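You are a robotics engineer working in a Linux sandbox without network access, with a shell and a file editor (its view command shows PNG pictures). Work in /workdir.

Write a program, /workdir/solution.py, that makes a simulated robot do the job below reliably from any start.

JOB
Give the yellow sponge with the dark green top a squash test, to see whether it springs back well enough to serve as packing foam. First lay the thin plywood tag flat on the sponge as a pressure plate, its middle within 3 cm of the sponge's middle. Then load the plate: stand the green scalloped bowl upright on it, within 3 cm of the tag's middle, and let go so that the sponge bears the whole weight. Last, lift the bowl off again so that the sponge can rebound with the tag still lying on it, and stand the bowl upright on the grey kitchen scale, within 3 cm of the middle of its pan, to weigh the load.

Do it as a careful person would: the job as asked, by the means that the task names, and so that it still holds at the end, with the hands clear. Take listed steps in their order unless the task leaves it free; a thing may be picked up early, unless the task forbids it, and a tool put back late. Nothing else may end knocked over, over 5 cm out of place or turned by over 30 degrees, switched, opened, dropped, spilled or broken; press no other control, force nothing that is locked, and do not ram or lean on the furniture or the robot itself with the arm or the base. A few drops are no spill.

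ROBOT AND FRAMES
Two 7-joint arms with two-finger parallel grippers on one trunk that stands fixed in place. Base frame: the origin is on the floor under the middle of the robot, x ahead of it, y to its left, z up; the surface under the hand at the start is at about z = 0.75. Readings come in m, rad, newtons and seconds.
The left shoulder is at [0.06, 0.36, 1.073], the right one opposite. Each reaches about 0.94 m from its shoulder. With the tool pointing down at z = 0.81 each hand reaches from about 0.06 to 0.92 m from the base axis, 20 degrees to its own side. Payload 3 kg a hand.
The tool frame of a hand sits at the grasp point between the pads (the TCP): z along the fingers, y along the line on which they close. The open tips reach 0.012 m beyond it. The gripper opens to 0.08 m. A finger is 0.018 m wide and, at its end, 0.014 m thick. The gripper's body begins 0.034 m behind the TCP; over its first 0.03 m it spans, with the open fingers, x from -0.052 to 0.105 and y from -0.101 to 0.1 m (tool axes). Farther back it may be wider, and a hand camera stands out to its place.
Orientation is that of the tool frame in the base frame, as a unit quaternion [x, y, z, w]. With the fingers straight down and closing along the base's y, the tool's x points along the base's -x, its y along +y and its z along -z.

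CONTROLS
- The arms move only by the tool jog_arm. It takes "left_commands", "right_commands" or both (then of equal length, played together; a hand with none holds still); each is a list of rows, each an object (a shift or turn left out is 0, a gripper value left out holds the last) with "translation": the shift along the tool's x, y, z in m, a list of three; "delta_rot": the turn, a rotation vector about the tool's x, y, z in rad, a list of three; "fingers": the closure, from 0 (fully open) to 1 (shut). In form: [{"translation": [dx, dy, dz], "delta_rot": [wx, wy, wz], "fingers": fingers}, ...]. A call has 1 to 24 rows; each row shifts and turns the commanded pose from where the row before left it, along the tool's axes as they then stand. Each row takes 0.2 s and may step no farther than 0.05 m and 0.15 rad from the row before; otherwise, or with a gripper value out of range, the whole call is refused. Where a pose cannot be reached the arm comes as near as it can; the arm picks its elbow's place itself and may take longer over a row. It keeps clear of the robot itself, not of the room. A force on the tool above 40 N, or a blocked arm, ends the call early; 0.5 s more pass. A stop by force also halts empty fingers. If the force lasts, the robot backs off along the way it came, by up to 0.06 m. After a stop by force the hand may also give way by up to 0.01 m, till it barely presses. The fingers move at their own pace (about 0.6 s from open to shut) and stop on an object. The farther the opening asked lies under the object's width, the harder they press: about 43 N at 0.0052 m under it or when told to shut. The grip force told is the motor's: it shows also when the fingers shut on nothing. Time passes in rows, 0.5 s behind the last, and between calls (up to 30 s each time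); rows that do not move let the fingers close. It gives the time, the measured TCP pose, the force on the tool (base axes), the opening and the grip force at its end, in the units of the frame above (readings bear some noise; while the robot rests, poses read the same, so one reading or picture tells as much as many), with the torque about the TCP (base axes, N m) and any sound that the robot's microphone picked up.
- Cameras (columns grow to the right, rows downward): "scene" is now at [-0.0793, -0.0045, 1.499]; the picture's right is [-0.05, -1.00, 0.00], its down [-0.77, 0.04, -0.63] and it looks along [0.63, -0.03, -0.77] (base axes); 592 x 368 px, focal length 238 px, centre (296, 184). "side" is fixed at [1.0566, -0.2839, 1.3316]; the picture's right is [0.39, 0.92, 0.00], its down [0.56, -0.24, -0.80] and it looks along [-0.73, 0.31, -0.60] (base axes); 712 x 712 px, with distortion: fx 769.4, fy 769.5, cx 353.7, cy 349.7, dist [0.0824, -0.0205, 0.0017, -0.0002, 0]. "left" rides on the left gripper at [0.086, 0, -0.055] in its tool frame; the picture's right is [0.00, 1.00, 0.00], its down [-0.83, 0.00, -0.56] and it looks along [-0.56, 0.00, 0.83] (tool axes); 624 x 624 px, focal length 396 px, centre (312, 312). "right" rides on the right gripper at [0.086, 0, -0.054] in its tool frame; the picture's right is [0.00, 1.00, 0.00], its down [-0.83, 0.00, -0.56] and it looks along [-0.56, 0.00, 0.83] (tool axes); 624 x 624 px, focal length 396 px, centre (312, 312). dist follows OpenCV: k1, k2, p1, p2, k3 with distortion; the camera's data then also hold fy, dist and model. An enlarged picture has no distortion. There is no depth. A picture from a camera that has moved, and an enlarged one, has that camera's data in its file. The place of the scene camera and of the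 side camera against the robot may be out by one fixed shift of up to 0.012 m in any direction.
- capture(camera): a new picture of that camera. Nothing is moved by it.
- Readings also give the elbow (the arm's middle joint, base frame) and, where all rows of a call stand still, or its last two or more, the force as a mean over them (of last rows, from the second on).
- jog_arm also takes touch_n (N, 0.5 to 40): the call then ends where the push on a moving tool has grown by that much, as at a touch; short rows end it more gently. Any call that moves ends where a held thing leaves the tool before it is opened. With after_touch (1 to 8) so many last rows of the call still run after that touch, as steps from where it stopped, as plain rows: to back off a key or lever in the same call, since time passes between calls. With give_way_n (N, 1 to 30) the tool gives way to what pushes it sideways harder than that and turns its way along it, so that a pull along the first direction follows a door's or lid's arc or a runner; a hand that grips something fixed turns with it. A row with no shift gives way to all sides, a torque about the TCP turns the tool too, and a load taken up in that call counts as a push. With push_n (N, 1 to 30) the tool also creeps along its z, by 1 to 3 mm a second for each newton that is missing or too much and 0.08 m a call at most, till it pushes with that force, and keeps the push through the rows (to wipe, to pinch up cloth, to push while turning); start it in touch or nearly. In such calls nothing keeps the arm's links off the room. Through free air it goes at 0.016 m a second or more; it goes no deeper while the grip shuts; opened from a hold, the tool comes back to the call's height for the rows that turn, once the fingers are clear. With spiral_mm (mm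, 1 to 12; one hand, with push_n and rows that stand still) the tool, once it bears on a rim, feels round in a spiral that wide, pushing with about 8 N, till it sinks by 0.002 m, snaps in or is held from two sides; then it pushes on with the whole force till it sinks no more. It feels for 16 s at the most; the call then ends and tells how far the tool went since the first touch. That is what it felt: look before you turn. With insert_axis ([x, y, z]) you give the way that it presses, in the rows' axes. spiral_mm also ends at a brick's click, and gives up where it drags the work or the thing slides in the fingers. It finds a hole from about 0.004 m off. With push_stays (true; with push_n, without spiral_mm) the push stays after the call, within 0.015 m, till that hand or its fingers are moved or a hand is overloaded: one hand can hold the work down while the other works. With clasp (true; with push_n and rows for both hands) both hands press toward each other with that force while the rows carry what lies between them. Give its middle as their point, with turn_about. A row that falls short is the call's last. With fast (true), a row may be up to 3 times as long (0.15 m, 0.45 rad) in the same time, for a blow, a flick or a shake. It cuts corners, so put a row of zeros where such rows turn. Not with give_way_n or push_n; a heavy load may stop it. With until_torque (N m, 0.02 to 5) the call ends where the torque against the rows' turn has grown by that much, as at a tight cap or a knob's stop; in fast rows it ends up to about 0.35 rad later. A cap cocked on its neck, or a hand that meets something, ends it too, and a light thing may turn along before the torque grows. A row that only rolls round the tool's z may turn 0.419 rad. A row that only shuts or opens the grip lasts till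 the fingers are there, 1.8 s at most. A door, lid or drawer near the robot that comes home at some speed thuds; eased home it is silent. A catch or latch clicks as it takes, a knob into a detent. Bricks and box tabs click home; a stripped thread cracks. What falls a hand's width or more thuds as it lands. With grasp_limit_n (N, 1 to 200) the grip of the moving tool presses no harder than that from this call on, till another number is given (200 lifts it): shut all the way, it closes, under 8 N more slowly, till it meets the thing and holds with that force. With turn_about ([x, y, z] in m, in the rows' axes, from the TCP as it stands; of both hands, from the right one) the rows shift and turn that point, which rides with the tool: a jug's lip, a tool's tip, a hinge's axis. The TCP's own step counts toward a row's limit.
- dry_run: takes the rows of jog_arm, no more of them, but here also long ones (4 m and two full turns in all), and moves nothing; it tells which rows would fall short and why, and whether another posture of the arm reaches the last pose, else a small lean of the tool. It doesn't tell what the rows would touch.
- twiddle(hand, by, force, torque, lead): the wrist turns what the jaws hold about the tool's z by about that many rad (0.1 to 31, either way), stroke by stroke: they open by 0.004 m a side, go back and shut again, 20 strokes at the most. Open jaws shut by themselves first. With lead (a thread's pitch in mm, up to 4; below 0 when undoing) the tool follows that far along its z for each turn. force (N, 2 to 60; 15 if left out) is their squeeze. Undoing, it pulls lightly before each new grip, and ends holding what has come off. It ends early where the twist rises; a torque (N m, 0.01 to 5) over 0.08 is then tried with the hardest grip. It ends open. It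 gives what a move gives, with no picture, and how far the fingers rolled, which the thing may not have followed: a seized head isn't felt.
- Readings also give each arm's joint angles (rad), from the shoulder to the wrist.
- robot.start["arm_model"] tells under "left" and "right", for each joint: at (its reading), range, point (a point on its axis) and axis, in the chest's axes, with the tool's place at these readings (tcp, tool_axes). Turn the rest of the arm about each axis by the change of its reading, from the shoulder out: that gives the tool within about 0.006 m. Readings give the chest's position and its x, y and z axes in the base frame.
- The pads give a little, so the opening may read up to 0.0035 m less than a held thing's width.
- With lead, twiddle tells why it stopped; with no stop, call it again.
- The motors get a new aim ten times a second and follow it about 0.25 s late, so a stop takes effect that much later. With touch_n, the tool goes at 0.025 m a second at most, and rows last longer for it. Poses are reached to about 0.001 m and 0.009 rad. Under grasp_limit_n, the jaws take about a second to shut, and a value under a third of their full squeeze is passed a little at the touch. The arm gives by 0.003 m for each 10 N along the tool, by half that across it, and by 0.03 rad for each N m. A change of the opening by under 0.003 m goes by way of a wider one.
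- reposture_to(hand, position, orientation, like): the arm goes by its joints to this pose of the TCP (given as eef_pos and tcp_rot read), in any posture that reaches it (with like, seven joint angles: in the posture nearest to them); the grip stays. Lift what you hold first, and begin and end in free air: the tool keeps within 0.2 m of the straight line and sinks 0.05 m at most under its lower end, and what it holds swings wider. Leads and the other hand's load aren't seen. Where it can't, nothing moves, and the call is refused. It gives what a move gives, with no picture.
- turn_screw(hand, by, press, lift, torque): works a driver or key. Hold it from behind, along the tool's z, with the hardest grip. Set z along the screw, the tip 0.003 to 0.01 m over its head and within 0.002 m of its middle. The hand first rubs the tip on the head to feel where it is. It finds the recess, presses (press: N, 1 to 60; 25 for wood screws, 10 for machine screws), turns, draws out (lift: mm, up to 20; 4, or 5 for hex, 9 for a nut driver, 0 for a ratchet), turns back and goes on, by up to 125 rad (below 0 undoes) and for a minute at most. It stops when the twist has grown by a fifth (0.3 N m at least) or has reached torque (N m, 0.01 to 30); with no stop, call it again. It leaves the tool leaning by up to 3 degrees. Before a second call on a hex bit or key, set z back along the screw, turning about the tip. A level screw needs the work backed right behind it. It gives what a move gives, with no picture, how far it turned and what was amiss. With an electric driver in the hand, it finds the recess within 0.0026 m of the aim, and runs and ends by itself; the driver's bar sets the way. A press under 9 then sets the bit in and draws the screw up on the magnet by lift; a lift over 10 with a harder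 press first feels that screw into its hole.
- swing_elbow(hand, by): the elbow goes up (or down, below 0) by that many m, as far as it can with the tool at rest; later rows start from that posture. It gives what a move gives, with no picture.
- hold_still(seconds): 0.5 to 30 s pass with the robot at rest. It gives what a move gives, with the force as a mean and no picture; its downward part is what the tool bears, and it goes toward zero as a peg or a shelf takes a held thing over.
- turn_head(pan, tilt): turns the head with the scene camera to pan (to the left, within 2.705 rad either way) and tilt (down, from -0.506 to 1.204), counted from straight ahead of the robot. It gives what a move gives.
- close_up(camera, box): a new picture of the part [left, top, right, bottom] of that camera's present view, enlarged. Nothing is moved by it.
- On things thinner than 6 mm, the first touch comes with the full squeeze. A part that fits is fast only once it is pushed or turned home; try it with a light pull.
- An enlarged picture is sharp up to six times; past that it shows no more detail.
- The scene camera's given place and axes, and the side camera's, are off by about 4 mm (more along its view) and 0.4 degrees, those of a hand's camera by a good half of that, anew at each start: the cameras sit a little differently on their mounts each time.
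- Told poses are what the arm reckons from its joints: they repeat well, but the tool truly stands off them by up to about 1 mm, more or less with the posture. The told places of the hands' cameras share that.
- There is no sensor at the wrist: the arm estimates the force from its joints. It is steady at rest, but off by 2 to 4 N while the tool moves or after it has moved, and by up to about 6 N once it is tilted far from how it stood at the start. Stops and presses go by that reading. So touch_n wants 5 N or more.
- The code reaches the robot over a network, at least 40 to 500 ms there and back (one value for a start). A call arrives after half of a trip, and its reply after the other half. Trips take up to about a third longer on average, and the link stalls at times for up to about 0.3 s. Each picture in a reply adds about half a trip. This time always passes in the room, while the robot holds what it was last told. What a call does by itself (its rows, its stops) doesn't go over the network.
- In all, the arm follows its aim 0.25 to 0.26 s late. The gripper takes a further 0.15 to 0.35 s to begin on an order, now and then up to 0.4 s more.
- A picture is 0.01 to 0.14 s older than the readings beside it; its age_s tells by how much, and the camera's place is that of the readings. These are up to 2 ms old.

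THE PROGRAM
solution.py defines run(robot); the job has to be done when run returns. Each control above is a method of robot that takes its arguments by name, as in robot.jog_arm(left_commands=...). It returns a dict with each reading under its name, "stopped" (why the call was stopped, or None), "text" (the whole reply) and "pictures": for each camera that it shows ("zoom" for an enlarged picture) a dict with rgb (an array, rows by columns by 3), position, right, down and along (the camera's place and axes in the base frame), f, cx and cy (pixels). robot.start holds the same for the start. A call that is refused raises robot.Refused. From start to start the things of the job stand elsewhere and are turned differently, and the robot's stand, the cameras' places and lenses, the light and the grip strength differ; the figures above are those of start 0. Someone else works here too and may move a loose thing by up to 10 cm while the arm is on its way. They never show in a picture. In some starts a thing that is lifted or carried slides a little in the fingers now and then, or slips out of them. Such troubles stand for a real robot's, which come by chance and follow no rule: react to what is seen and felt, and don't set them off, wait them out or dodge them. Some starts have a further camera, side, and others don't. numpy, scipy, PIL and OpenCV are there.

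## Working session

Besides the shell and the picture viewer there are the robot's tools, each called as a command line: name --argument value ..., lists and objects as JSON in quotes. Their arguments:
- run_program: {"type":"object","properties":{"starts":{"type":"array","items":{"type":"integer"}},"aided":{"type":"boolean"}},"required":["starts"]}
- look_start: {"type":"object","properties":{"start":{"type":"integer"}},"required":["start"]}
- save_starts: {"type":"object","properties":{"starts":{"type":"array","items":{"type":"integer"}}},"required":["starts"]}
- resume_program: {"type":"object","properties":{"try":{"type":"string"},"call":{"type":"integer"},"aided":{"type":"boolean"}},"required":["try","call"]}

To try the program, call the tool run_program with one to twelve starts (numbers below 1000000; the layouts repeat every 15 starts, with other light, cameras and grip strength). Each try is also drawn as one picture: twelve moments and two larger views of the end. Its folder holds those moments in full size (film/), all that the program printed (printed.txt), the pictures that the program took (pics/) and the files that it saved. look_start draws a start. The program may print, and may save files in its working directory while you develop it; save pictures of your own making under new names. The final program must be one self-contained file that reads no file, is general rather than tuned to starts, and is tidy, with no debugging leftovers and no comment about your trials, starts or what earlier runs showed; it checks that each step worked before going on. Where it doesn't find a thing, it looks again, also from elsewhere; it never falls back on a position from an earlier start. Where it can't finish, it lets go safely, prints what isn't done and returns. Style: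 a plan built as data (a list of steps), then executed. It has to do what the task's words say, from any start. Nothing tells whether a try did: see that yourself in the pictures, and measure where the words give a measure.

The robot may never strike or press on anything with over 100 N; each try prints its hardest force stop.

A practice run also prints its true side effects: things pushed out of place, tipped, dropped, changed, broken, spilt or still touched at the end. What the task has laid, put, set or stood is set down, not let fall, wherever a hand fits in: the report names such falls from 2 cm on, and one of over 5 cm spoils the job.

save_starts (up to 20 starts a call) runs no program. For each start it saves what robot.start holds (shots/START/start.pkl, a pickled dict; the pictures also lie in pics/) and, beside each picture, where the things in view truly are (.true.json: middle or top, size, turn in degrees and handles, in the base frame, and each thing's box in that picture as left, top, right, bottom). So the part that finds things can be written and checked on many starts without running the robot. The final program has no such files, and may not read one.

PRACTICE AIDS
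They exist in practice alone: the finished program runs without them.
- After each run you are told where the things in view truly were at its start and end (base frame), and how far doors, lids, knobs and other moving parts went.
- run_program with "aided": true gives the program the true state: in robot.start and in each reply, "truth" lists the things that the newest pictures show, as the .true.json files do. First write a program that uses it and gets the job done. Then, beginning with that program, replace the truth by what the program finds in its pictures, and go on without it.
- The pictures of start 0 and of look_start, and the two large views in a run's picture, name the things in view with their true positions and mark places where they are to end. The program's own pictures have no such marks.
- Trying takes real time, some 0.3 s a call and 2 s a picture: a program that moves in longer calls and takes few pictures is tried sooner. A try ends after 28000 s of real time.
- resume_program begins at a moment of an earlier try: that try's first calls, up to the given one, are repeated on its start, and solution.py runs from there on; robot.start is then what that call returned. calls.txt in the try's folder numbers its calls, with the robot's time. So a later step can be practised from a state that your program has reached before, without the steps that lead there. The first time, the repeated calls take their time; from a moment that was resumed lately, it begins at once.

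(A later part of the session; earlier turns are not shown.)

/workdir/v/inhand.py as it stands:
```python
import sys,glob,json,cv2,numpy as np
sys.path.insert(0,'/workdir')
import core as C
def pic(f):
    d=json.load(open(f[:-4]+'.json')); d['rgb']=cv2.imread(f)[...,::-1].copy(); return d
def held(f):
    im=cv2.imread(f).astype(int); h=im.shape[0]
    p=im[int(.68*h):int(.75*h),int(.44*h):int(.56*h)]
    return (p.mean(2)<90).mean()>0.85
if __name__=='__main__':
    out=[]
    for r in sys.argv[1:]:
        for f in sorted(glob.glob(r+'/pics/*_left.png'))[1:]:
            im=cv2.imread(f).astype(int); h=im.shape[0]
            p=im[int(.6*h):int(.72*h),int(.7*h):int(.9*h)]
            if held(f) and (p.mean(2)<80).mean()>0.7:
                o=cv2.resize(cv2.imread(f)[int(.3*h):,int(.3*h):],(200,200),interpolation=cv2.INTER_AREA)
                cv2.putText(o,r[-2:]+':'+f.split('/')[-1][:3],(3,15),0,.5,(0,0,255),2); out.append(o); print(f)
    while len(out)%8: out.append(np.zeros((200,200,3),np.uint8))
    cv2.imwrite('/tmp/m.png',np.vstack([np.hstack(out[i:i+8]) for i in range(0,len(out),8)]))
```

run_program --starts '[10737,10798,10859,10920,10981,11042,11103,11164,11225,11286,11347,11408]'

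```text
start 10737: the program ran to its end; ended at 139 s after 97 calls; force stops 0; side effects: none; picture: runs/044_start10737/film.png
truly, at the start (base frame, m): plywood gift tag middle [0.577, 0.077, 0.751], turned 90.0 degrees; sponge middle [0.406, -0.134, 0.766]; green scalloped bowl middle [0.595, 0.199, 0.775], turned -105.0 degrees; kitchen scale pan top [0.618, -0.15, 0.768], turned -90.0 degrees; glue remover spray trigger middle [0.344, -0.33, 0.93], turned to -0.0 degrees (shut 0.0, open 20.0); beaded wire bangle middle [0.43, 0.24, 0.753], turned 90.0 degrees; measuring jug middle [0.65, -0.39, 0.822], turned -70.0 degrees; kitchen scale tare button middle [0.514, -0.205, 0.769], slid to -0.0 (shut 0.0, open 0.002); glue remover spray middle [0.37, -0.315, 0.862], turned 30.0 degrees; pink bead strand middle [0.573, 0.332, 0.759]; kitchen scale middle [0.6, -0.15, 0.759], turned -90.0 degrees; jewellery box lid middle [0.405, 0.41, 0.806], turned to -0.0 degrees (shut 0.0, open 100.0); toggles drawer middle [0.389, -0.449, 0.884], slid to 0.0 (shut 0.0, open 0.11); walnut jewellery box middle [0.405, 0.41, 0.775], turned 90.0 degrees; wood beads drawer middle [0.389, -0.449, 0.828], slid to 0.0 (shut 0.0, open 0.11); green bead strand middle [0.746, -0.182, 0.758]
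truly, at the end (base frame, m): plywood gift tag middle [0.399, -0.098, 0.784], turned 60.0 degrees; sponge middle [0.397, -0.105, 0.766]; green scalloped bowl middle [0.619, -0.152, 0.793], turned -111.0 degrees; kitchen scale pan top [0.618, -0.15, 0.768], turned -90.0 degrees; glue remover spray trigger middle [0.344, -0.33, 0.93], turned to -0.0 degrees (shut 0.0, open 20.0); toggles drawer middle [0.389, -0.449, 0.884], slid to 0.0 (shut 0.0, open 0.11); steel hoops drawer middle [0.389, -0.556, 0.884], slid to 0.0 (shut 0.0, open 0.11); wood beads drawer middle [0.389, -0.449, 0.828], slid to 0.0 (shut 0.0, open 0.11); jewellery box lid middle [0.405, 0.41, 0.806], turned to -0.0 degrees (shut 0.0, open 100.0); brass wire drawer middle [0.389, -0.556, 0.828], slid to 0.0 (shut 0.0, open 0.11); glue remover spray middle [0.37, -0.315, 0.862], turned 30.0 degrees; star charms drawer middle [0.389, -0.664, 0.884], slid to 0.0 (shut 0.0, open 0.11); findings chest middle [0.385, -0.61, 0.837], turned 90.0 degrees; repairs drawer middle [0.389, -0.449, 0.772], slid to 0.0 (shut 0.0, open 0.11); measuring jug middle [0.65, -0.39, 0.822], turned -70.0 degrees; walnut jewellery box middle [0.405, 0.41, 0.775], turned 90.0 degrees
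truly, parts that move: glue remover spray trigger turns from 0 (shut) to 20 (open) degrees: -0 at the start, -0 to -0 on the way, -0 at the end; kitchen scale tare button slides from 0 (shut) to 2 (open) mm: -0 at the start, -0 to -0 on the way, -0 at the end; jewellery box lid turns from 0 (shut) to 100 (open) degrees: -0 at the start, -0 to -0 on the way, -0 at the end; toggles drawer slides from 0 (shut) to 110 (open) mm: 0 at the start, 0 to 0 on the way, 0 at the end; wood beads drawer slides from 0 (shut) to 110 (open) mm: 0 at the start, 0 to 0 on the way, 0 at the end; repairs drawer slides from 0 (shut) to 110 (open) mm: 0 at the start, 0 to 0 on the way, 0 at the end; steel hoops drawer slides from 0 (shut) to 110 (open) mm: 0 at the start, 0 to 0 on the way, 0 at the end; brass wire drawer slides from 0 (shut) to 110 (open) mm: 0 at the start, 0 to 0 on the way, 0 at the end
done: find the four things
setback: the tag slipped out of the fingers
done: lay the tag on the sponge
done: stand the bowl on the tag
done: let the sponge bear the bowl
done: stand the bowl on the scale
done: see that the tag still lies on the sponge
done: take the hands clear

start 10798: the program ran to its end; ended at 89 s after 65 calls; force stops 0; side effects: none; picture: runs/044_start10798/film.png
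truly, at the start (base frame, m): plywood gift tag middle [0.486, 0.07, 0.751], turned 90.0 degrees; sponge middle [0.388, 0.009, 0.766]; green scalloped bowl middle [0.656, 0.207, 0.775], turned -139.0 degrees; kitchen scale pan top [0.668, -0.1, 0.768], turned -90.0 degrees; glue remover spray trigger middle [0.393, -0.28, 0.93], turned to -0.0 degrees (shut 0.0, open 20.0); beaded wire bangle middle [0.48, 0.29, 0.753], turned 90.0 degrees; measuring jug middle [0.7, -0.34, 0.822], turned -70.0 degrees; glue remover spray middle [0.42, -0.265, 0.862], turned 30.0 degrees; kitchen scale tare button middle [0.564, -0.155, 0.769], slid to -0.0 (shut 0.0, open 0.002); pink bead strand middle [0.623, 0.382, 0.759]; kitchen scale middle [0.65, -0.1, 0.759], turned -90.0 degrees; toggles drawer middle [0.439, -0.399, 0.884], slid to 0.0 (shut 0.0, open 0.11); jewellery box lid middle [0.455, 0.46, 0.806], turned to -0.0 degrees (shut 0.0, open 100.0); wood beads drawer middle [0.439, -0.399, 0.828], slid to 0.0 (shut 0.0, open 0.11); walnut jewellery box middle [0.455, 0.46, 0.775], turned 90.0 degrees; green bead strand middle [0.796, -0.133, 0.758]
truly, at the end (base frame, m): plywood gift tag middle [0.386, 0.008, 0.784], turned 122.0 degrees; sponge middle [0.388, 0.009, 0.766]; green scalloped bowl middle [0.668, -0.101, 0.793], turned -138.0 degrees; kitchen scale pan top [0.668, -0.1, 0.768], turned -90.0 degrees; toggles drawer middle [0.439, -0.399, 0.884], slid to 0.0 (shut 0.0, open 0.11); steel hoops drawer middle [0.439, -0.506, 0.884], slid to 0.0 (shut 0.0, open 0.11); glue remover spray trigger middle [0.393, -0.28, 0.93], turned to -0.0 degrees (shut 0.0, open 20.0); wood beads drawer middle [0.439, -0.399, 0.828], slid to 0.0 (shut 0.0, open 0.11);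 brass wire drawer middle [0.439, -0.506, 0.828], slid to 0.0 (shut 0.0, open 0.11); findings chest middle [0.435, -0.56, 0.837], turned 90.0 degrees; jewellery box lid middle [0.455, 0.46, 0.806], turned to -0.0 degrees (shut 0.0, open 100.0); glue remover spray middle [0.42, -0.265, 0.862], turned 30.0 degrees; repairs drawer middle [0.439, -0.399, 0.772], slid to 0.0 (shut 0.0, open 0.11); walnut jewellery box middle [0.455, 0.46, 0.775], turned 90.0 degrees; tags drawer middle [0.439, -0.506, 0.772], slid to 0.0 (shut 0.0, open 0.11); beaded wire bangle middle [0.48, 0.29, 0.753], turned 90.0 degrees
truly, parts that move: glue remover spray trigger turns from 0 (shut) to 20 (open) degrees: -0 at the start, -0 to -0 on the way, -0 at the end; kitchen scale tare button slides from 0 (shut) to 2 (open) mm: -0 at the start, -0 to -0 on the way, -0 at the end; toggles drawer slides from 0 (shut) to 110 (open) mm: 0 at the start, 0 to 0 on the way, 0 at the end; jewellery box lid turns from 0 (shut) to 100 (open) degrees: -0 at the start, -0 to -0 on the way, -0 at the end; wood beads drawer slides from 0 (shut) to 110 (open) mm: 0 at the start, 0 to 0 on the way, 0 at the end; repairs drawer slides from 0 (shut) to 110 (open) mm: 0 at the start, 0 to 0 on the way, 0 at the end; steel hoops drawer slides from 0 (shut) to 110 (open) mm: 0 at the start, 0 to 0 on the way, 0 at the end; brass wire drawer slides from 0 (shut) to 110 (open) mm: 0 at the start, 0 to 0 on the way, 0 at the end
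done: find the four things
done: lay the tag on the sponge
done: stand the bowl on the tag
done: let the sponge bear the bowl
done: stand the bowl on the scale
done: see that the tag still lies on the sponge
done: take the hands clear

start 10859: the program ran to its end; ended at 119 s after 84 calls; force stops 0; side effects: none; picture: runs/044_start10859/film.png
truly, at the start (base frame, m): plywood gift tag middle [0.33, 0.236, 0.751], turned 90.0 degrees; sponge middle [0.358, -0.113, 0.766]; green scalloped bowl middle [0.585, 0.178, 0.775], turned 62.0 degrees; kitchen scale pan top [0.618, -0.15, 0.768], turned -90.0 degrees; glue remover spray trigger middle [0.343, -0.33, 0.93], turned to -0.0 degrees (shut 0.0, open 20.0); glue remover spray middle [0.37, -0.315, 0.862], turned 30.0 degrees; pink bead strand middle [0.573, 0.332, 0.759]; kitchen scale tare button middle [0.514, -0.205, 0.769], slid to -0.0 (shut 0.0, open 0.002); ash gem box middle [0.661, 0.41, 0.769], turned 91.0 degrees; kitchen scale middle [0.6, -0.15, 0.759], turned -90.0 degrees; beaded wire bangle middle [0.43, 0.24, 0.753], turned 90.0 degrees; blue bead strand middle [0.581, 0.477, 0.76]; jewellery box lid middle [0.405, 0.41, 0.806], turned to -0.0 degrees (shut 0.0, open 100.0); toggles drawer middle [0.389, -0.449, 0.884], slid to 0.0 (shut 0.0, open 0.11); amber bead strand middle [0.834, 0.312, 0.76]; measuring jug middle [0.65, -0.39, 0.822], turned -70.0 degrees
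truly, at the end (base frame, m): plywood gift tag middle [0.359, -0.112, 0.784], turned 130.0 degrees; sponge middle [0.358, -0.113, 0.766]; green scalloped bowl middle [0.62, -0.146, 0.793], turned 71.0 degrees; kitchen scale pan top [0.618, -0.15, 0.768], turned -90.0 degrees; toggles drawer middle [0.389, -0.449, 0.884], slid to 0.0 (shut 0.0, open 0.11); glue remover spray trigger middle [0.343, -0.33, 0.93], turned to -0.0 degrees (shut 0.0, open 20.0); steel hoops drawer middle [0.389, -0.556, 0.884], slid to 0.0 (shut 0.0, open 0.11); wood beads drawer middle [0.389, -0.449, 0.828], slid to 0.0 (shut 0.0, open 0.11); jewellery box lid middle [0.405, 0.41, 0.806], turned to -0.0 degrees (shut 0.0, open 100.0); glue remover spray middle [0.37, -0.315, 0.862], turned 30.0 degrees; star charms drawer middle [0.389, -0.664, 0.884], slid to 0.0 (shut 0.0, open 0.11); findings chest middle [0.385, -0.61, 0.837], turned 90.0 degrees; repairs drawer middle [0.389, -0.449, 0.772], slid to 0.0 (shut 0.0, open 0.11); measuring jug middle [0.65, -0.39, 0.822], turned -70.0 degrees; walnut jewellery box middle [0.405, 0.41, 0.775], turned 90.0 degrees; tags drawer middle [0.389, -0.556, 0.772], slid to 0.0 (shut 0.0, open 0.11)
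truly, parts that move: glue remover spray trigger turns from 0 (shut) to 20 (open) degrees: -0 at the start, -0 to -0 on the way, -0 at the end; kitchen scale tare button slides from 0 (shut) to 2 (open) mm: -0 at the start, -0 to -0 on the way, -0 at the end; jewellery box lid turns from 0 (shut) to 100 (open) degrees: -0 at the start, -0 to -0 on the way, -0 at the end; toggles drawer slides from 0 (shut) to 110 (open) mm: 0 at the start, 0 to 0 on the way, 0 at the end; wood beads drawer slides from 0 (shut) to 110 (open) mm: 0 at the start, 0 to 0 on the way, 0 at the end; repairs drawer slides from 0 (shut) to 110 (open) mm: 0 at the start, 0 to 0 on the way, 0 at the end; tags drawer slides from 0 (shut) to 110 (open) mm: 0 at the start, 0 to 0 on the way, 0 at the end; brass wire drawer slides from 0 (shut) to 110 (open) mm: 0 at the start, 0 to 0 on the way, 0 at the end
done: find the four things
done: lay the tag on the sponge
setback: the bowl has moved
done: stand the bowl on the tag
done: let the sponge bear the bowl
done: stand the bowl on the scale
done: see that the tag still lies on the sponge
done: take the hands clear

start 10920: the program ran to its end; ended at 120 s after 97 calls; force stops 0; side effects: none; picture: runs/044_start10920/film.png
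truly, at the start (base frame, m): plywood gift tag middle [0.337, 0.135, 0.751], turned 90.0 degrees; sponge middle [0.413, -0.09, 0.766]; green scalloped bowl middle [0.571, 0.037, 0.775], turned 13.0 degrees; kitchen scale pan top [0.618, -0.15, 0.768], turned -90.0 degrees; measuring jug middle [0.65, -0.39, 0.822], turned -70.0 degrees; pink bead strand middle [0.573, 0.332, 0.759]; kitchen scale middle [0.6, -0.15, 0.759], turned -90.0 degrees; kitchen scale tare button middle [0.514, -0.205, 0.769], slid to -0.0 (shut 0.0, open 0.002); glue remover spray trigger middle [0.344, -0.33, 0.93], turned to -0.0 degrees (shut 0.0, open 20.0); green bead strand middle [0.746, -0.182, 0.758]; ash gem box middle [0.661, 0.41, 0.769], turned 91.0 degrees; green bead strand middle [0.757, -0.199, 0.756]; glue remover spray middle [0.37, -0.315, 0.862], turned 30.0 degrees; peach bead strand middle [0.756, -0.102, 0.759]; rose pearl strand middle [0.814, 0.247, 0.759]; jewellery box lid middle [0.405, 0.41, 0.806], turned to -0.0 degrees (shut 0.0, open 100.0)
truly, at the end (base frame, m): plywood gift tag middle [0.414, -0.091, 0.784], turned 60.0 degrees; sponge middle [0.413, -0.09, 0.766]; green scalloped bowl middle [0.618, -0.15, 0.793], turned 14.0 degrees; kitchen scale pan top [0.618, -0.15, 0.768], turned -90.0 degrees; toggles drawer middle [0.389, -0.449, 0.884], slid to 0.0 (shut 0.0, open 0.11); glue remover spray trigger middle [0.344, -0.33, 0.93], turned to -0.0 degrees (shut 0.0, open 20.0); steel hoops drawer middle [0.389, -0.556, 0.884], slid to 0.0 (shut 0.0, open 0.11); glue remover spray middle [0.37, -0.315, 0.862], turned 30.0 degrees; jewellery box lid middle [0.405, 0.41, 0.806], turned to -0.0 degrees (shut 0.0, open 100.0); star charms drawer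 middle [0.389, -0.664, 0.884], slid to 0.0 (shut 0.0, open 0.11); findings chest middle [0.385, -0.61, 0.837], turned 90.0 degrees; measuring jug middle [0.65, -0.39, 0.822], turned -70.0 degrees; walnut jewellery box middle [0.405, 0.41, 0.775], turned 90.0 degrees; blue bead strand middle [0.581, 0.477, 0.76]; pink bead strand middle [0.573, 0.332, 0.759]; shallow gift box lid middle [0.38, 0.63, 0.782], turned 96.0 degrees
truly, parts that move: kitchen scale tare button slides from 0 (shut) to 2 (open) mm: -0 at the start, -0 to -0 on the way, -0 at the end; glue remover spray trigger turns from 0 (shut) to 20 (open) degrees: -0 at the start, -0 to -0 on the way, -0 at the end; jewellery box lid turns from 0 (shut) to 100 (open) degrees: -0 at the start, -0 to -0 on the way, -0 at the end; repairs drawer slides from 0 (shut) to 110 (open) mm: 0 at the start, 0 to 0 on the way, 0 at the end; tags drawer slides from 0 (shut) to 110 (open) mm: 0 at the start, 0 to 0 on the way, 0 at the end; wood beads drawer slides from 0 (shut) to 110 (open) mm: 0 at the start, 0 to 0 on the way, 0 at the end; toggles drawer slides from 0 (shut) to 110 (open) mm: 0 at the start, 0 to 0 on the way, 0 at the end; brass wire drawer slides from 0 (shut) to 110 (open) mm: 0 at the start, 0 to 0 on the way, 0 at the end
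done: find the four things
setback: the tag slipped out of the fingers
setback: the tag slipped out of the fingers
done: lay the tag on the sponge
done: stand the bowl on the tag
done: let the sponge bear the bowl
done: stand the bowl on the scale
done: see that the tag still lies on the sponge
done: take the hands clear

start 10981: the program ran to its end; ended at 139 s after 76 calls; force stops 0; side effects: none; picture: runs/044_start10981/film.png
truly, at the start (base frame, m): plywood gift tag middle [0.525, 0.193, 0.751], turned 90.0 degrees; sponge middle [0.425, 0.135, 0.766]; green scalloped bowl middle [0.639, 0.225, 0.775], turned -177.0 degrees; kitchen scale pan top [0.568, -0.1, 0.768], turned -90.0 degrees; jewellery box lid middle [0.355, 0.46, 0.806], turned to -0.0 degrees (shut 0.0, open 100.0); kitchen scale tare button middle [0.464, -0.155, 0.769], slid to -0.0 (shut 0.0, open 0.002); kitchen scale middle [0.55, -0.1, 0.759], turned -90.0 degrees; beaded wire bangle middle [0.38, 0.29, 0.753], turned 90.0 degrees; pink bead strand middle [0.523, 0.382, 0.759]; glue remover spray trigger middle [0.293, -0.28, 0.93], turned to -0.0 degrees (shut 0.0, open 20.0); walnut jewellery box middle [0.355, 0.46, 0.775], turned 90.0 degrees; glue remover spray middle [0.32, -0.265, 0.862], turned 30.0 degrees; blue bead strand middle [0.531, 0.527, 0.76]; peach bead strand middle [0.706, -0.052, 0.759]; ash gem box middle [0.611, 0.46, 0.769], turned 91.0 degrees; green bead strand middle [0.696, -0.133, 0.758]
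truly, at the end (base frame, m): plywood gift tag middle [0.424, 0.138, 0.784], turned 94.0 degrees; sponge middle [0.425, 0.135, 0.766]; green scalloped bowl middle [0.568, -0.1, 0.793], turned 177.0 degrees; kitchen scale pan top [0.568, -0.1, 0.768], turned -90.0 degrees; toggles drawer middle [0.339, -0.399, 0.884], slid to 0.0 (shut 0.0, open 0.11); steel hoops drawer middle [0.339, -0.506, 0.884], slid to 0.0 (shut 0.0, open 0.11); glue remover spray trigger middle [0.293, -0.28, 0.93], turned to -0.0 degrees (shut 0.0, open 20.0); star charms drawer middle [0.339, -0.614, 0.884], slid to 0.0 (shut 0.0, open 0.11); wood beads drawer middle [0.339, -0.399, 0.828], slid to 0.0 (shut 0.0, open 0.11); brass wire drawer middle [0.339, -0.506, 0.828], slid to 0.0 (shut 0.0, open 0.11); findings chest middle [0.335, -0.56, 0.837], turned 90.0 degrees; jewellery box lid middle [0.355, 0.46, 0.806], turned to -0.0 degrees (shut 0.0, open 100.0); measuring jug middle [0.6, -0.34, 0.822], turned -70.0 degrees; waxed cord drawer middle [0.339, -0.614, 0.828], slid to 0.0 (shut 0.0, open 0.11); glue remover spray middle [0.32, -0.265, 0.862], turned 30.0 degrees; repairs drawer middle [0.339, -0.399, 0.772], slid to 0.0 (shut 0.0, open 0.11)
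truly, parts that move: jewellery box lid turns from 0 (shut) to 100 (open) degrees: -0 at the start, -0 to -0 on the way, -0 at the end; kitchen scale tare button slides from 0 (shut) to 2 (open) mm: -0 at the start, -0 to -0 on the way, -0 at the end; glue remover spray trigger turns from 0 (shut) to 20 (open) degrees: -0 at the start, -0 to -0 on the way, -0 at the end; toggles drawer slides from 0 (shut) to 110 (open) mm: 0 at the start, 0 to 0 on the way, 0 at the end; steel hoops drawer slides from 0 (shut) to 110 (open) mm: 0 at the start, 0 to 0 on the way, 0 at the end; star charms drawer slides from 0 (shut) to 110 (open) mm: 0 at the start, 0 to 0 on the way, 0 at the end; wood beads drawer slides from 0 (shut) to 110 (open) mm: 0 at the start, 0 to 0 on the way, 0 at the end; brass wire drawer slides from 0 (shut) to 110 (open) mm: 0 at the start, 0 to 0 on the way, 0 at the end
done: find the four things
done: lay the tag on the sponge
done: stand the bowl on the tag
done: let the sponge bear the bowl
done: stand the bowl on the scale
done: see that the tag still lies on the sponge
done: take the hands clear

start 11042: the program ran to its end; ended at 95 s after 65 calls; force stops 0; side effects: none; picture: runs/044_start11042/film.png
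truly, at the start (base frame, m): plywood gift tag middle [0.525, 0.049, 0.751], turned 90.0 degrees; sponge middle [0.376, 0.085, 0.766]; green scalloped bowl middle [0.623, 0.219, 0.775], turned 18.0 degrees; kitchen scale pan top [0.618, -0.1, 0.768], turned -90.0 degrees; measuring jug middle [0.65, -0.34, 0.822], turned -70.0 degrees; pink bead strand middle [0.573, 0.382, 0.759]; kitchen scale tare button middle [0.514, -0.155, 0.769], slid to -0.0 (shut 0.0, open 0.002); glue remover spray trigger middle [0.344, -0.28, 0.93], turned to -0.0 degrees (shut 0.0, open 20.0); beaded wire bangle middle [0.43, 0.29, 0.753], turned 90.0 degrees; kitchen scale middle [0.6, -0.1, 0.759], turned -90.0 degrees; glue remover spray middle [0.37, -0.265, 0.862], turned 30.0 degrees; toggles drawer middle [0.389, -0.399, 0.884], slid to 0.0 (shut 0.0, open 0.11); green bead strand middle [0.746, -0.132, 0.758]; green bead strand middle [0.757, -0.149, 0.756]; jewellery box lid middle [0.405, 0.46, 0.806], turned to -0.0 degrees (shut 0.0, open 100.0); wood beads drawer middle [0.389, -0.399, 0.828], slid to 0.0 (shut 0.0, open 0.11)
truly, at the end (base frame, m): plywood gift tag middle [0.377, 0.087, 0.784], turned 89.0 degrees; sponge middle [0.376, 0.085, 0.766]; green scalloped bowl middle [0.618, -0.099, 0.793], turned 15.0 degrees; kitchen scale pan top [0.618, -0.1, 0.768], turned -90.0 degrees; toggles drawer middle [0.389, -0.399, 0.884], slid to 0.0 (shut 0.0, open 0.11); steel hoops drawer middle [0.389, -0.506, 0.884], slid to 0.0 (shut 0.0, open 0.11); glue remover spray trigger middle [0.344, -0.28, 0.93], turned to -0.0 degrees (shut 0.0, open 20.0); star charms drawer middle [0.389, -0.614, 0.884], slid to 0.0 (shut 0.0, open 0.11); wood beads drawer middle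 [0.389, -0.399, 0.828], slid to 0.0 (shut 0.0, open 0.11); brass wire drawer middle [0.389, -0.506, 0.828], slid to 0.0 (shut 0.0, open 0.11); findings chest middle [0.385, -0.56, 0.837], turned 90.0 degrees; jewellery box lid middle [0.405, 0.46, 0.806], turned to -0.0 degrees (shut 0.0, open 100.0); glue remover spray middle [0.37, -0.265, 0.862], turned 30.0 degrees; repairs drawer middle [0.389, -0.399, 0.772], slid to 0.0 (shut 0.0, open 0.11); walnut jewellery box middle [0.405, 0.46, 0.775], turned 90.0 degrees; tags drawer middle [0.389, -0.506, 0.772], slid to 0.0 (shut 0.0, open 0.11)
truly, parts that move: kitchen scale tare button slides from 0 (shut) to 2 (open) mm: -0 at the start, -0 to -0 on the way, -0 at the end; glue remover spray trigger turns from 0 (shut) to 20 (open) degrees: -0 at the start, -0 to -0 on the way, -0 at the end; toggles drawer slides from 0 (shut) to 110 (open) mm: 0 at the start, 0 to 0 on the way, 0 at the end; jewellery box lid turns from 0 (shut) to 100 (open) degrees: -0 at the start, -0 to -0 on the way, -0 at the end; wood beads drawer slides from 0 (shut) to 110 (open) mm: 0 at the start, 0 to 0 on the way, 0 at the end; cleaner lid turns from 0 (shut) to 102 (open) degrees: -0 at the start, -0 to -0 on the way, -0 at the end; steel hoops drawer slides from 0 (shut) to 110 (open) mm: 0 at the start, 0 to 0 on the way, 0 at the end; brass wire drawer slides from 0 (shut) to 110 (open) mm: 0 at the start, 0 to 0 on the way, 0 at the end
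done: find the four things
done: lay the tag on the sponge
done: stand the bowl on the tag
done: let the sponge bear the bowl
done: stand the bowl on the scale
done: see that the tag still lies on the sponge
done: take the hands clear

start 11103: the program ran to its end; ended at 83 s after 65 calls; force stops 0; side effects: none; picture: runs/044_start11103/film.png
truly, at the start (base frame, m): plywood gift tag middle [0.406, 0.053, 0.751], turned 90.0 degrees; sponge middle [0.345, -0.185, 0.766]; green scalloped bowl middle [0.584, 0.102, 0.775], turned -45.0 degrees; kitchen scale pan top [0.618, -0.15, 0.768], turned -90.0 degrees; glue remover spray trigger middle [0.344, -0.33, 0.93], turned to -0.0 degrees (shut 0.0, open 20.0); glue remover spray middle [0.37, -0.315, 0.862], turned 30.0 degrees; kitchen scale tare button middle [0.514, -0.205, 0.769], slid to -0.0 (shut 0.0, open 0.002); measuring jug middle [0.65, -0.39, 0.822], turned -70.0 degrees; toggles drawer middle [0.389, -0.449, 0.884], slid to 0.0 (shut 0.0, open 0.11); wood beads drawer middle [0.389, -0.449, 0.828], slid to 0.0 (shut 0.0, open 0.11); kitchen scale middle [0.6, -0.15, 0.759], turned -90.0 degrees; pink bead strand middle [0.573, 0.332, 0.759]; repairs drawer middle [0.389, -0.449, 0.772], slid to 0.0 (shut 0.0, open 0.11); beaded wire bangle middle [0.43, 0.24, 0.753], turned 90.0 degrees; ash gem box middle [0.661, 0.41, 0.769], turned 91.0 degrees; green bead strand middle [0.746, -0.182, 0.758]
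truly, at the end (base frame, m): plywood gift tag middle [0.344, -0.187, 0.784], turned 79.0 degrees; sponge middle [0.345, -0.185, 0.766]; green scalloped bowl middle [0.618, -0.149, 0.793], turned -60.0 degrees; kitchen scale pan top [0.618, -0.15, 0.768], turned -90.0 degrees; toggles drawer middle [0.389, -0.449, 0.884], slid to 0.0 (shut 0.0, open 0.11); glue remover spray trigger middle [0.344, -0.33, 0.93], turned to -0.0 degrees (shut 0.0, open 20.0); steel hoops drawer middle [0.389, -0.556, 0.884], slid to 0.0 (shut 0.0, open 0.11); wood beads drawer middle [0.389, -0.449, 0.828], slid to 0.0 (shut 0.0, open 0.11); jewellery box lid middle [0.405, 0.41, 0.806], turned to -0.0 degrees (shut 0.0, open 100.0); glue remover spray middle [0.37, -0.315, 0.862], turned 30.0 degrees; star charms drawer middle [0.389, -0.664, 0.884], slid to 0.0 (shut 0.0, open 0.11); findings chest middle [0.385, -0.61, 0.837], turned 90.0 degrees; repairs drawer middle [0.389, -0.449, 0.772], slid to 0.0 (shut 0.0, open 0.11); measuring jug middle [0.65, -0.39, 0.822], turned -70.0 degrees; walnut jewellery box middle [0.405, 0.41, 0.775], turned 90.0 degrees; blue bead strand middle [0.581, 0.477, 0.76]
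truly, parts that move: glue remover spray trigger turns from 0 (shut) to 20 (open) degrees: -0 at the start, -0 to -0 on the way, -0 at the end; kitchen scale tare button slides from 0 (shut) to 2 (open) mm: -0 at the start, -0 to -0 on the way, -0 at the end; toggles drawer slides from 0 (shut) to 110 (open) mm: 0 at the start, 0 to 0 on the way, 0 at the end; wood beads drawer slides from 0 (shut) to 110 (open) mm: 0 at the start, 0 to 0 on the way, 0 at the end; repairs drawer slides from 0 (shut) to 110 (open) mm: 0 at the start, 0 to 0 on the way, 0 at the end; jewellery box lid turns from 0 (shut) to 100 (open) degrees: -0 at the start, -0 to -0 on the way, -0 at the end; star charms drawer slides from 0 (shut) to 110 (open) mm: 0 at the start, 0 to 0 on the way, 0 at the end; waxed cord drawer slides from 0 (shut) to 110 (open) mm: 0 at the start, 0 to 0 on the way, 0 at the end
done: find the four things
done: lay the tag on the sponge
done: stand the bowl on the tag
done: let the sponge bear the bowl
done: stand the bowl on the scale
done: see that the tag still lies on the sponge
done: take the hands clear

start 11164: the program ran to its end; ended at 114 s after 96 calls; force stops 0; side effects: none; picture: runs/044_start11164/film.png
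truly, at the start (base frame, m): plywood gift tag middle [0.468, -0.002, 0.751], turned 90.0 degrees; sponge middle [0.333, -0.056, 0.766]; green scalloped bowl middle [0.601, 0.213, 0.775], turned 102.0 degrees; kitchen scale pan top [0.568, -0.15, 0.768], turned -90.0 degrees; kitchen scale middle [0.55, -0.15, 0.759], turned -90.0 degrees; pink bead strand middle [0.523, 0.332, 0.759]; kitchen scale tare button middle [0.464, -0.205, 0.769], slid to -0.0 (shut 0.0, open 0.002); ash gem box middle [0.611, 0.41, 0.769], turned 91.0 degrees; green bead strand middle [0.696, -0.182, 0.758]; measuring jug middle [0.6, -0.39, 0.822], turned -70.0 degrees; green bead strand middle [0.707, -0.199, 0.756]; blue bead strand middle [0.531, 0.477, 0.76]; peach bead strand middle [0.706, -0.102, 0.759]; peach bead strand middle [0.708, -0.091, 0.757]; peach bead strand middle [0.713, -0.085, 0.757]; peach bead strand middle [0.722, -0.08, 0.757]
truly, at the end (base frame, m): plywood gift tag middle [0.334, -0.058, 0.784], turned 115.0 degrees; sponge middle [0.339, -0.058, 0.766]; green scalloped bowl middle [0.566, -0.139, 0.793], turned 108.0 degrees; kitchen scale pan top [0.568, -0.15, 0.768], turned -90.0 degrees; toggles drawer middle [0.339, -0.449, 0.884], slid to 0.0 (shut 0.0, open 0.11); glue remover spray trigger middle [0.294, -0.33, 0.93], turned to -0.0 degrees (shut 0.0, open 20.0); steel hoops drawer middle [0.339, -0.556, 0.884], slid to 0.0 (shut 0.0, open 0.11); wood beads drawer middle [0.339, -0.449, 0.828], slid to 0.0 (shut 0.0, open 0.11); jewellery box lid middle [0.355, 0.41, 0.806], turned to -0.0 degrees (shut 0.0, open 100.0); brass wire drawer middle [0.339, -0.556, 0.828], slid to 0.0 (shut 0.0, open 0.11); measuring jug middle [0.6, -0.39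, 0.822], turned -70.0 degrees; glue remover spray middle [0.32, -0.315, 0.862], turned 30.0 degrees; star charms drawer middle [0.339, -0.664, 0.884], slid to 0.0 (shut 0.0, open 0.11); findings chest middle [0.335, -0.61, 0.837], turned 90.0 degrees; blue bead strand middle [0.531, 0.477, 0.76]; repairs drawer middle [0.339, -0.449, 0.772], slid to 0.0 (shut 0.0, open 0.11)
truly, parts that move: kitchen scale tare button slides from 0 (shut) to 2 (open) mm: -0 at the start, -0 to -0 on the way, -0 at the end; glue remover spray trigger turns from 0 (shut) to 20 (open) degrees: -0 at the start, -0 to -0 on the way, -0 at the end; toggles drawer slides from 0 (shut) to 110 (open) mm: 0 at the start, 0 to 0 on the way, 0 at the end; steel hoops drawer slides from 0 (shut) to 110 (open) mm: 0 at the start, 0 to 0 on the way, 0 at the end; wood beads drawer slides from 0 (shut) to 110 (open) mm: 0 at the start, 0 to 0 on the way, 0 at the end; jewellery box lid turns from 0 (shut) to 100 (open) degrees: -0 at the start, -0 to -0 on the way, -0 at the end; brass wire drawer slides from 0 (shut) to 110 (open) mm: 0 at the start, 0 to 0 on the way, 0 at the end; repairs drawer slides from 0 (shut) to 110 (open) mm: 0 at the start, 0 to 0 on the way, 0 at the end
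done: find the four things
setback: the tag slipped out of the fingers
done: lay the tag on the sponge
setback: the bowl slipped out of the fingers
setback: stopped in row 1 (left hand): the held thing left the tool; the commanded pose is now the measured one
done: stand the bowl on the tag
done: let the sponge bear the bowl
done: stand the bowl on the scale
done: see that the tag still lies on the sponge
done: take the hands clear

start 11225: the program ran to its end; ended at 196 s after 112 calls; force stops 1, the hardest at 40 N; side effects: none; picture: runs/044_start11225/film.png
truly, at the start (base frame, m): plywood gift tag middle [0.632, 0.14, 0.751], turned 90.0 degrees; sponge middle [0.46, 0.126, 0.766]; green scalloped bowl middle [0.624, 0.273, 0.775], turned -96.0 degrees; kitchen scale pan top [0.618, -0.1, 0.768], turned -90.0 degrees; kitchen scale tare button middle [0.514, -0.155, 0.769], slid to -0.0 (shut 0.0, open 0.002); kitchen scale middle [0.6, -0.1, 0.759], turned -90.0 degrees; glue remover spray trigger middle [0.344, -0.28, 0.93], turned to -0.0 degrees (shut 0.0, open 20.0); glue remover spray middle [0.37, -0.265, 0.862], turned 30.0 degrees; pink bead strand middle [0.573, 0.382, 0.759]; measuring jug middle [0.65, -0.34, 0.822], turned -70.0 degrees; ash gem box middle [0.661, 0.46, 0.769], turned 91.0 degrees; jewellery box lid middle [0.405, 0.46, 0.806], turned to -0.0 degrees (shut 0.0, open 100.0); beaded wire bangle middle [0.43, 0.29, 0.753], turned 90.0 degrees; green bead strand middle [0.746, -0.132, 0.758]; green bead strand middle [0.757, -0.149, 0.756]; peach bead strand middle [0.756, -0.052, 0.759]
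truly, at the end (base frame, m): plywood gift tag middle [0.464, 0.125, 0.784], turned 68.0 degrees; sponge middle [0.46, 0.126, 0.766]; green scalloped bowl middle [0.634, -0.101, 0.793], turned -75.0 degrees; kitchen scale pan top [0.618, -0.1, 0.768], turned -90.0 degrees; toggles drawer middle [0.389, -0.399, 0.884], slid to 0.0 (shut 0.0, open 0.11); steel hoops drawer middle [0.389, -0.506, 0.884], slid to 0.0 (shut 0.0, open 0.11); glue remover spray trigger middle [0.344, -0.28, 0.93], turned to -0.0 degrees (shut 0.0, open 20.0); star charms drawer middle [0.389, -0.614, 0.884], slid to 0.0 (shut 0.0, open 0.11); wood beads drawer middle [0.389, -0.399, 0.828], slid to 0.0 (shut 0.0, open 0.11); brass wire drawer middle [0.389, -0.506, 0.828], slid to 0.0 (shut 0.0, open 0.11); findings chest middle [0.385, -0.56, 0.837], turned 90.0 degrees; jewellery box lid middle [0.405, 0.46, 0.806], turned to -0.0 degrees (shut 0.0, open 100.0); glue remover spray middle [0.37, -0.265, 0.862], turned 30.0 degrees; repairs drawer middle [0.389, -0.399, 0.772], slid to 0.0 (shut 0.0, open 0.11); walnut jewellery box middle [0.405, 0.46, 0.775], turned 90.0 degrees; tags drawer middle [0.389, -0.506, 0.772], slid to 0.0 (shut 0.0, open 0.11)
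truly, parts that move: kitchen scale tare button slides from 0 (shut) to 2 (open) mm: -0 at the start, -0 to -0 on the way, -0 at the end; glue remover spray trigger turns from 0 (shut) to 20 (open) degrees: -0 at the start, -0 to -0 on the way, -0 at the end; jewellery box lid turns from 0 (shut) to 100 (open) degrees: -0 at the start, -0 to -0 on the way, -0 at the end; toggles drawer slides from 0 (shut) to 110 (open) mm: 0 at the start, 0 to 0 on the way, 0 at the end; wood beads drawer slides from 0 (shut) to 110 (open) mm: 0 at the start, 0 to 0 on the way, 0 at the end; brass wire drawer slides from 0 (shut) to 110 (open) mm: 0 at the start, 0 to 0 on the way, 0 at the end; repairs drawer slides from 0 (shut) to 110 (open) mm: 0 at the start, 0 to 0 on the way, 0 at the end; tags drawer slides from 0 (shut) to 110 (open) mm: 0 at the start, 0 to 0 on the way, 0 at the end
done: find the four things
setback: the tag wasn't where it had been
setback: the tag wasn't where it had been
setback: the tag wasn't where it had been
setback: the tag slipped out of the fingers
done: lay the tag on the sponge
done: stand the bowl on the tag
done: let the sponge bear the bowl
done: stand the bowl on the scale
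done: see that the tag still lies on the sponge
done: take the hands clear

start 11286: the program ran to its end; ended at 106 s after 65 calls; force stops 0; side effects: none; picture: runs/044_start11286/film.png
truly, at the start (base frame, m): plywood gift tag middle [0.495, -0.009, 0.751], turned 90.0 degrees; sponge middle [0.359, -0.106, 0.766]; green scalloped bowl middle [0.606, 0.15, 0.775], turned -117.0 degrees; kitchen scale pan top [0.568, -0.2, 0.768], turned -90.0 degrees; pink bead strand middle [0.523, 0.282, 0.759]; measuring jug middle [0.6, -0.44, 0.822], turned -70.0 degrees; beaded wire bangle middle [0.38, 0.19, 0.753], turned 90.0 degrees; green bead strand middle [0.696, -0.233, 0.758]; green bead strand middle [0.707, -0.249, 0.756]; kitchen scale middle [0.55, -0.2, 0.759], turned -90.0 degrees; ash gem box middle [0.611, 0.36, 0.769], turned 91.0 degrees; jewellery box lid middle [0.355, 0.36, 0.806], turned to -0.0 degrees (shut 0.0, open 100.0); peach bead strand middle [0.706, -0.152, 0.759]; peach bead strand middle [0.708, -0.142, 0.757]; rose pearl strand middle [0.764, 0.196, 0.759]; peach bead strand middle [0.713, -0.135, 0.757]
truly, at the end (base frame, m): plywood gift tag middle [0.358, -0.105, 0.784], turned 136.0 degrees; sponge middle [0.359, -0.106, 0.766]; green scalloped bowl middle [0.57, -0.2, 0.793], turned -150.0 degrees; kitchen scale pan top [0.568, -0.2, 0.768], turned -90.0 degrees; glue remover spray trigger middle [0.293, -0.38, 0.93], turned to -0.0 degrees (shut 0.0, open 20.0); toggles drawer middle [0.339, -0.499, 0.884], slid to 0.0 (shut 0.0, open 0.11); steel hoops drawer middle [0.339, -0.606, 0.884], slid to 0.0 (shut 0.0, open 0.11); wood beads drawer middle [0.339, -0.499, 0.828], slid to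 0.0 (shut 0.0, open 0.11); glue remover spray middle [0.32, -0.365, 0.862], turned 30.0 degrees; measuring jug middle [0.6, -0.44, 0.822], turned -70.0 degrees; jewellery box lid middle [0.355, 0.36, 0.806], turned to -0.0 degrees (shut 0.0, open 100.0); brass wire drawer middle [0.339, -0.606, 0.828], slid to 0.0 (shut 0.0, open 0.11); blue bead strand middle [0.531, 0.427, 0.76]; walnut jewellery box middle [0.355, 0.36, 0.775], turned 90.0 degrees; findings chest middle [0.335, -0.66, 0.837], turned 90.0 degrees; ink pad middle [0.475, 0.545, 0.758], turned 90.0 degrees
truly, parts that move: jewellery box lid turns from 0 (shut) to 100 (open) degrees: -0 at the start, -0 to -0 on the way, -0 at the end; tweezer arm turns from 0 (shut) to 8 (open) degrees: -0 at the start, -0 to -0 on the way, -0 at the end; glue remover spray trigger turns from 0 (shut) to 20 (open) degrees: -0 at the start, -0 to -0 on the way, -0 at the end; kitchen scale tare button slides from 0 (shut) to 2 (open) mm: -0 at the start, -0 to -0 on the way, -0 at the end; toggles drawer slides from 0 (shut) to 110 (open) mm: 0 at the start, 0 to 0 on the way, 0 at the end; wood beads drawer slides from 0 (shut) to 110 (open) mm: 0 at the start, 0 to 0 on the way, 0 at the end; repairs drawer slides from 0 (shut) to 110 (open) mm: 0 at the start, 0 to 0 on the way, 0 at the end; steel hoops drawer slides from 0 (shut) to 110 (open) mm: 0 at the start, 0 to 0 on the way, 0 at the end
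done: find the four things
done: lay the tag on the sponge
done: stand the bowl on the tag
done: let the sponge bear the bowl
done: stand the bowl on the scale
done: see that the tag still lies on the sponge
done: take the hands clear

start 11347: the program ran to its end; ended at 83 s after 68 calls; force stops 0; side effects: none; picture: runs/044_start11347/film.png
truly, at the start (base frame, m): plywood gift tag middle [0.37, -0.05, 0.751], turned 90.0 degrees; sponge middle [0.57, 0.091, 0.766]; green scalloped bowl middle [0.665, 0.268, 0.775], turned -108.0 degrees; kitchen scale pan top [0.618, -0.1, 0.768], turned -90.0 degrees; pink bead strand middle [0.573, 0.382, 0.759]; kitchen scale tare button middle [0.514, -0.155, 0.769], slid to -0.0 (shut 0.0, open 0.002); kitchen scale middle [0.6, -0.1, 0.759], turned -90.0 degrees; jewellery box lid middle [0.405, 0.46, 0.806], turned to -0.0 degrees (shut 0.0, open 100.0); measuring jug middle [0.65, -0.34, 0.822], turned -70.0 degrees; glue remover spray trigger middle [0.344, -0.28, 0.93], turned to -0.0 degrees (shut 0.0, open 20.0); ash gem box middle [0.661, 0.46, 0.769], turned 91.0 degrees; beaded wire bangle middle [0.43, 0.29, 0.753], turned 90.0 degrees; glue remover spray middle [0.37, -0.265, 0.862], turned 30.0 degrees; blue bead strand middle [0.581, 0.527, 0.76]; walnut jewellery box middle [0.405, 0.46, 0.775], turned 90.0 degrees; green bead strand middle [0.746, -0.132, 0.758]
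truly, at the end (base frame, m): plywood gift tag middle [0.572, 0.091, 0.784], turned 138.0 degrees; sponge middle [0.57, 0.091, 0.766]; green scalloped bowl middle [0.62, -0.099, 0.793], turned -106.0 degrees; kitchen scale pan top [0.618, -0.1, 0.768], turned -90.0 degrees; toggles drawer middle [0.389, -0.399, 0.884], slid to 0.0 (shut 0.0, open 0.11); steel hoops drawer middle [0.389, -0.506, 0.884], slid to 0.0 (shut 0.0, open 0.11); glue remover spray trigger middle [0.344, -0.28, 0.93], turned to -0.0 degrees (shut 0.0, open 20.0); star charms drawer middle [0.389, -0.614, 0.884], slid to 0.0 (shut 0.0, open 0.11); findings chest middle [0.385, -0.56, 0.837], turned 90.0 degrees; jewellery box lid middle [0.405, 0.46, 0.806], turned to -0.0 degrees (shut 0.0, open 100.0); glue remover spray middle [0.37, -0.265, 0.862], turned 30.0 degrees; repairs drawer middle [0.389, -0.399, 0.772], slid to 0.0 (shut 0.0, open 0.11); walnut jewellery box middle [0.405, 0.46, 0.775], turned 90.0 degrees; measuring jug middle [0.65, -0.34, 0.822], turned -70.0 degrees; pink bead strand middle [0.573, 0.382, 0.759]; blue bead strand middle [0.581, 0.527, 0.76]
truly, parts that move: kitchen scale tare button slides from 0 (shut) to 2 (open) mm: -0 at the start, -0 to -0 on the way, -0 at the end; jewellery box lid turns from 0 (shut) to 100 (open) degrees: -0 at the start, -0 to -0 on the way, -0 at the end; glue remover spray trigger turns from 0 (shut) to 20 (open) degrees: -0 at the start, -0 to -0 on the way, -0 at the end; repairs drawer slides from 0 (shut) to 110 (open) mm: 0 at the start, 0 to 0 on the way, 0 at the end; toggles drawer slides from 0 (shut) to 110 (open) mm: 0 at the start, 0 to 0 on the way, 0 at the end; steel hoops drawer slides from 0 (shut) to 110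 (open) mm: 0 at the start, 0 to 0 on the way, 0 at the end; star charms drawer slides from 0 (shut) to 110 (open) mm: 0 at the start, 0 to 0 on the way, 0 at the end
done: find the four things
done: lay the tag on the sponge
done: stand the bowl on the tag
done: let the sponge bear the bowl
done: stand the bowl on the scale
done: see that the tag still lies on the sponge
done: take the hands clear

start 11408: the program ran to its end; ended at 87 s after 66 calls; force stops 0; side effects: none; picture: runs/044_start11408/film.png
truly, at the start (base frame, m): plywood gift tag middle [0.502, -0.053, 0.751], turned 90.0 degrees; sponge middle [0.298, -0.229, 0.766]; green scalloped bowl middle [0.574, 0.123, 0.775], turned -121.0 degrees; kitchen scale pan top [0.568, -0.2, 0.768], turned -90.0 degrees; measuring jug middle [0.6, -0.44, 0.822], turned -70.0 degrees; kitchen scale tare button middle [0.464, -0.255, 0.769], slid to -0.0 (shut 0.0, open 0.002); kitchen scale middle [0.55, -0.2, 0.759], turned -90.0 degrees; glue remover spray trigger middle [0.294, -0.38, 0.93], turned to -0.0 degrees (shut 0.0, open 20.0); green bead strand middle [0.707, -0.249, 0.756]; green bead strand middle [0.696, -0.232, 0.758]; rose pearl strand middle [0.764, 0.197, 0.759]; glue remover spray middle [0.32, -0.365, 0.862], turned 30.0 degrees; white silk thread middle [0.769, 0.203, 0.76]; rose pearl strand middle [0.769, 0.192, 0.759]; cleaner lid middle [0.841, -0.5, 0.858], turned to -0.0 degrees (shut 0.0, open 102.0); amber bead strand middle [0.784, 0.262, 0.76]
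truly, at the end (base frame, m): plywood gift tag middle [0.301, -0.231, 0.784], turned 86.0 degrees; sponge middle [0.298, -0.229, 0.766]; green scalloped bowl middle [0.569, -0.202, 0.793], turned 135.0 degrees; kitchen scale pan top [0.568, -0.2, 0.768], turned -90.0 degrees; glue remover spray trigger middle [0.294, -0.38, 0.93], turned to -0.0 degrees (shut 0.0, open 20.0); toggles drawer middle [0.339, -0.499, 0.884], slid to 0.0 (shut 0.0, open 0.11); steel hoops drawer middle [0.339, -0.606, 0.884], slid to 0.0 (shut 0.0, open 0.11); wood beads drawer middle [0.339, -0.499, 0.828], slid to 0.0 (shut 0.0, open 0.11); glue remover spray middle [0.32, -0.365, 0.862], turned 30.0 degrees; measuring jug middle [0.6, -0.44, 0.822], turned -70.0 degrees; jewellery box lid middle [0.355, 0.36, 0.806], turned to -0.0 degrees (shut 0.0, open 100.0); blue bead strand middle [0.531, 0.427, 0.76]; repairs drawer middle [0.339, -0.499, 0.772], slid to 0.0 (shut 0.0, open 0.11); walnut jewellery box middle [0.355, 0.36, 0.775], turned 90.0 degrees; findings chest middle [0.335, -0.66, 0.837], turned 90.0 degrees; ink pad middle [0.475, 0.545, 0.758], turned 90.0 degrees
truly, parts that move: kitchen scale tare button slides from 0 (shut) to 2 (open) mm: -0 at the start, -0 to -0 on the way, -0 at the end; glue remover spray trigger turns from 0 (shut) to 20 (open) degrees: -0 at the start, -0 to -0 on the way, -0 at the end; cleaner lid turns from 0 (shut) to 102 (open) degrees: -0 at the start, -0 to -0 on the way, -0 at the end; wood beads drawer slides from 0 (shut) to 110 (open) mm: 0 at the start, 0 to 0 on the way, 0 at the end; jewellery box lid turns from 0 (shut) to 100 (open) degrees: -0 at the start, -0 to -0 on the way, -0 at the end; repairs drawer slides from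 0 (shut) to 110 (open) mm: 0 at the start, 0 to 0 on the way, 0 at the end; tags drawer slides from 0 (shut) to 110 (open) mm: 0 at the start, 0 to 0 on the way, 0 at the end; toggles drawer slides from 0 (shut) to 110 (open) mm: 0 at the start, 0 to 0 on the way, 0 at the end
done: find the four things
done: lay the tag on the sponge
done: stand the bowl on the tag
done: let the sponge bear the bowl
done: stand the bowl on the scale
done: see that the tag still lies on the sponge
done: take the hands clear
```

```bash
cd /workdir && cmp core.py solution.py && echo same; cp solution.py solution_v6.py.txt; python v/mid.py runs/044_start* ; cat runs/044_start11225/calls.txt | cut -c1-200 | head -80
```

```text
same
044_start10737 bowl-tag 5.8 mm z 0.784 tilt 1 | 044_start10798 bowl-tag 5.8 mm z 0.788 tilt 2 | 044_start10859 bowl-tag 7.3 mm z 0.786 tilt 1 | 044_start10920 bowl-tag 2.6 mm z 0.788 tilt 0 | 044_start10981 bowl-tag 3.0 mm z 0.787 tilt 1 | 044_start11042 bowl-tag 2.9 mm z 0.784 tilt 0 | 044_start11103 bowl-tag 1.8 mm z 0.784 tilt 0 | 044_start11164 bowl-tag 1.7 mm z 0.781 tilt 1 | 044_start11225 bowl-tag 9.1 mm z 0.789 tilt 3 | 044_start11286 bowl-tag 4.5 mm z 0.786 tilt 0 | 044_start11347 bowl-tag 1.3 mm z 0.779 tilt 2 | 044_start11408 bowl-tag 4.0 mm z 0.789 tilt 1 | 1 2.2 s jog_arm
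2 6.3 s jog_arm
3 8.0 s turn_head
4 8.4 s capture
5 9.1 s close_up
6 10.5 s dry_run
7 12.0 s turn_head
8 12.4 s capture
9 13.1 s close_up
10 13.9 s dry_run
11 15.3 s turn_head
12 15.8 s capture
13 16.4 s close_up
14 17.1 s dry_run
15 18.6 s turn_head
16 19.0 s capture
17 19.7 s close_up
18 20.4 s dry_run
19 25.0 s jog_arm
20 25.4 s capture
21 28.8 s jog_arm
22 30.2 s jog_arm
23 30.6 s capture
24 32.1 s jog_arm
25 34.2 s jog_arm
26 37.9 s jog_arm
27 42.6 s jog_arm
28 45.0 s jog_arm
29 45.5 s dry_run
30 49.0 s jog_arm
31 49.5 s capture
32 55.6 s jog_arm
33 56.9 s jog_arm
34 57.4 s capture
35 58.8 s jog_arm
36 61.0 s jog_arm
37 63.4 s jog_arm
38 68.3 s jog_arm
39 70.7 s jog_arm
40 71.2 s dry_run
41 76.8 s jog_arm
42 77.2 s capture
43 78.1 s dry_run
44 79.6 s jog_arm
45 80.0 s capture
46 81.8 s jog_arm
47 84.0 s jog_arm
48 87.0 s jog_arm
49 88.2 s jog_arm
50 90.3 s jog_arm
51 92.6 s jog_arm
52 94.6 s jog_arm
53 95.0 s dry_run
54 96.7 s jog_arm
55 97.2 s capture
56 98.0 s dry_run
57 99.7 s jog_arm
58 100.2 s capture
59 102.0 s jog_arm
60 104.2 s jog_arm
61 107.0 s jog_arm
62 108.2 s jog_arm
63 110.1 s jog_arm
64 111.7 s jog_arm
65 113.8 s jog_arm
66 114.3 s capture
67 116.0 s jog_arm
68 118.1 s jog_arm
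69 119.6 s jog_arm
70 121.9 s jog_arm
71 122.3 s capture
72 123.2 s dry_run
73 127.6 s jog_arm
74 128.0 s capture
75 128.8 s dry_run
76 130.4 s jog_arm
77 130.8 s capture
78 132.4 s jog_arm
79 135.0 s jog_arm
80 136.7 s jog_arm
```

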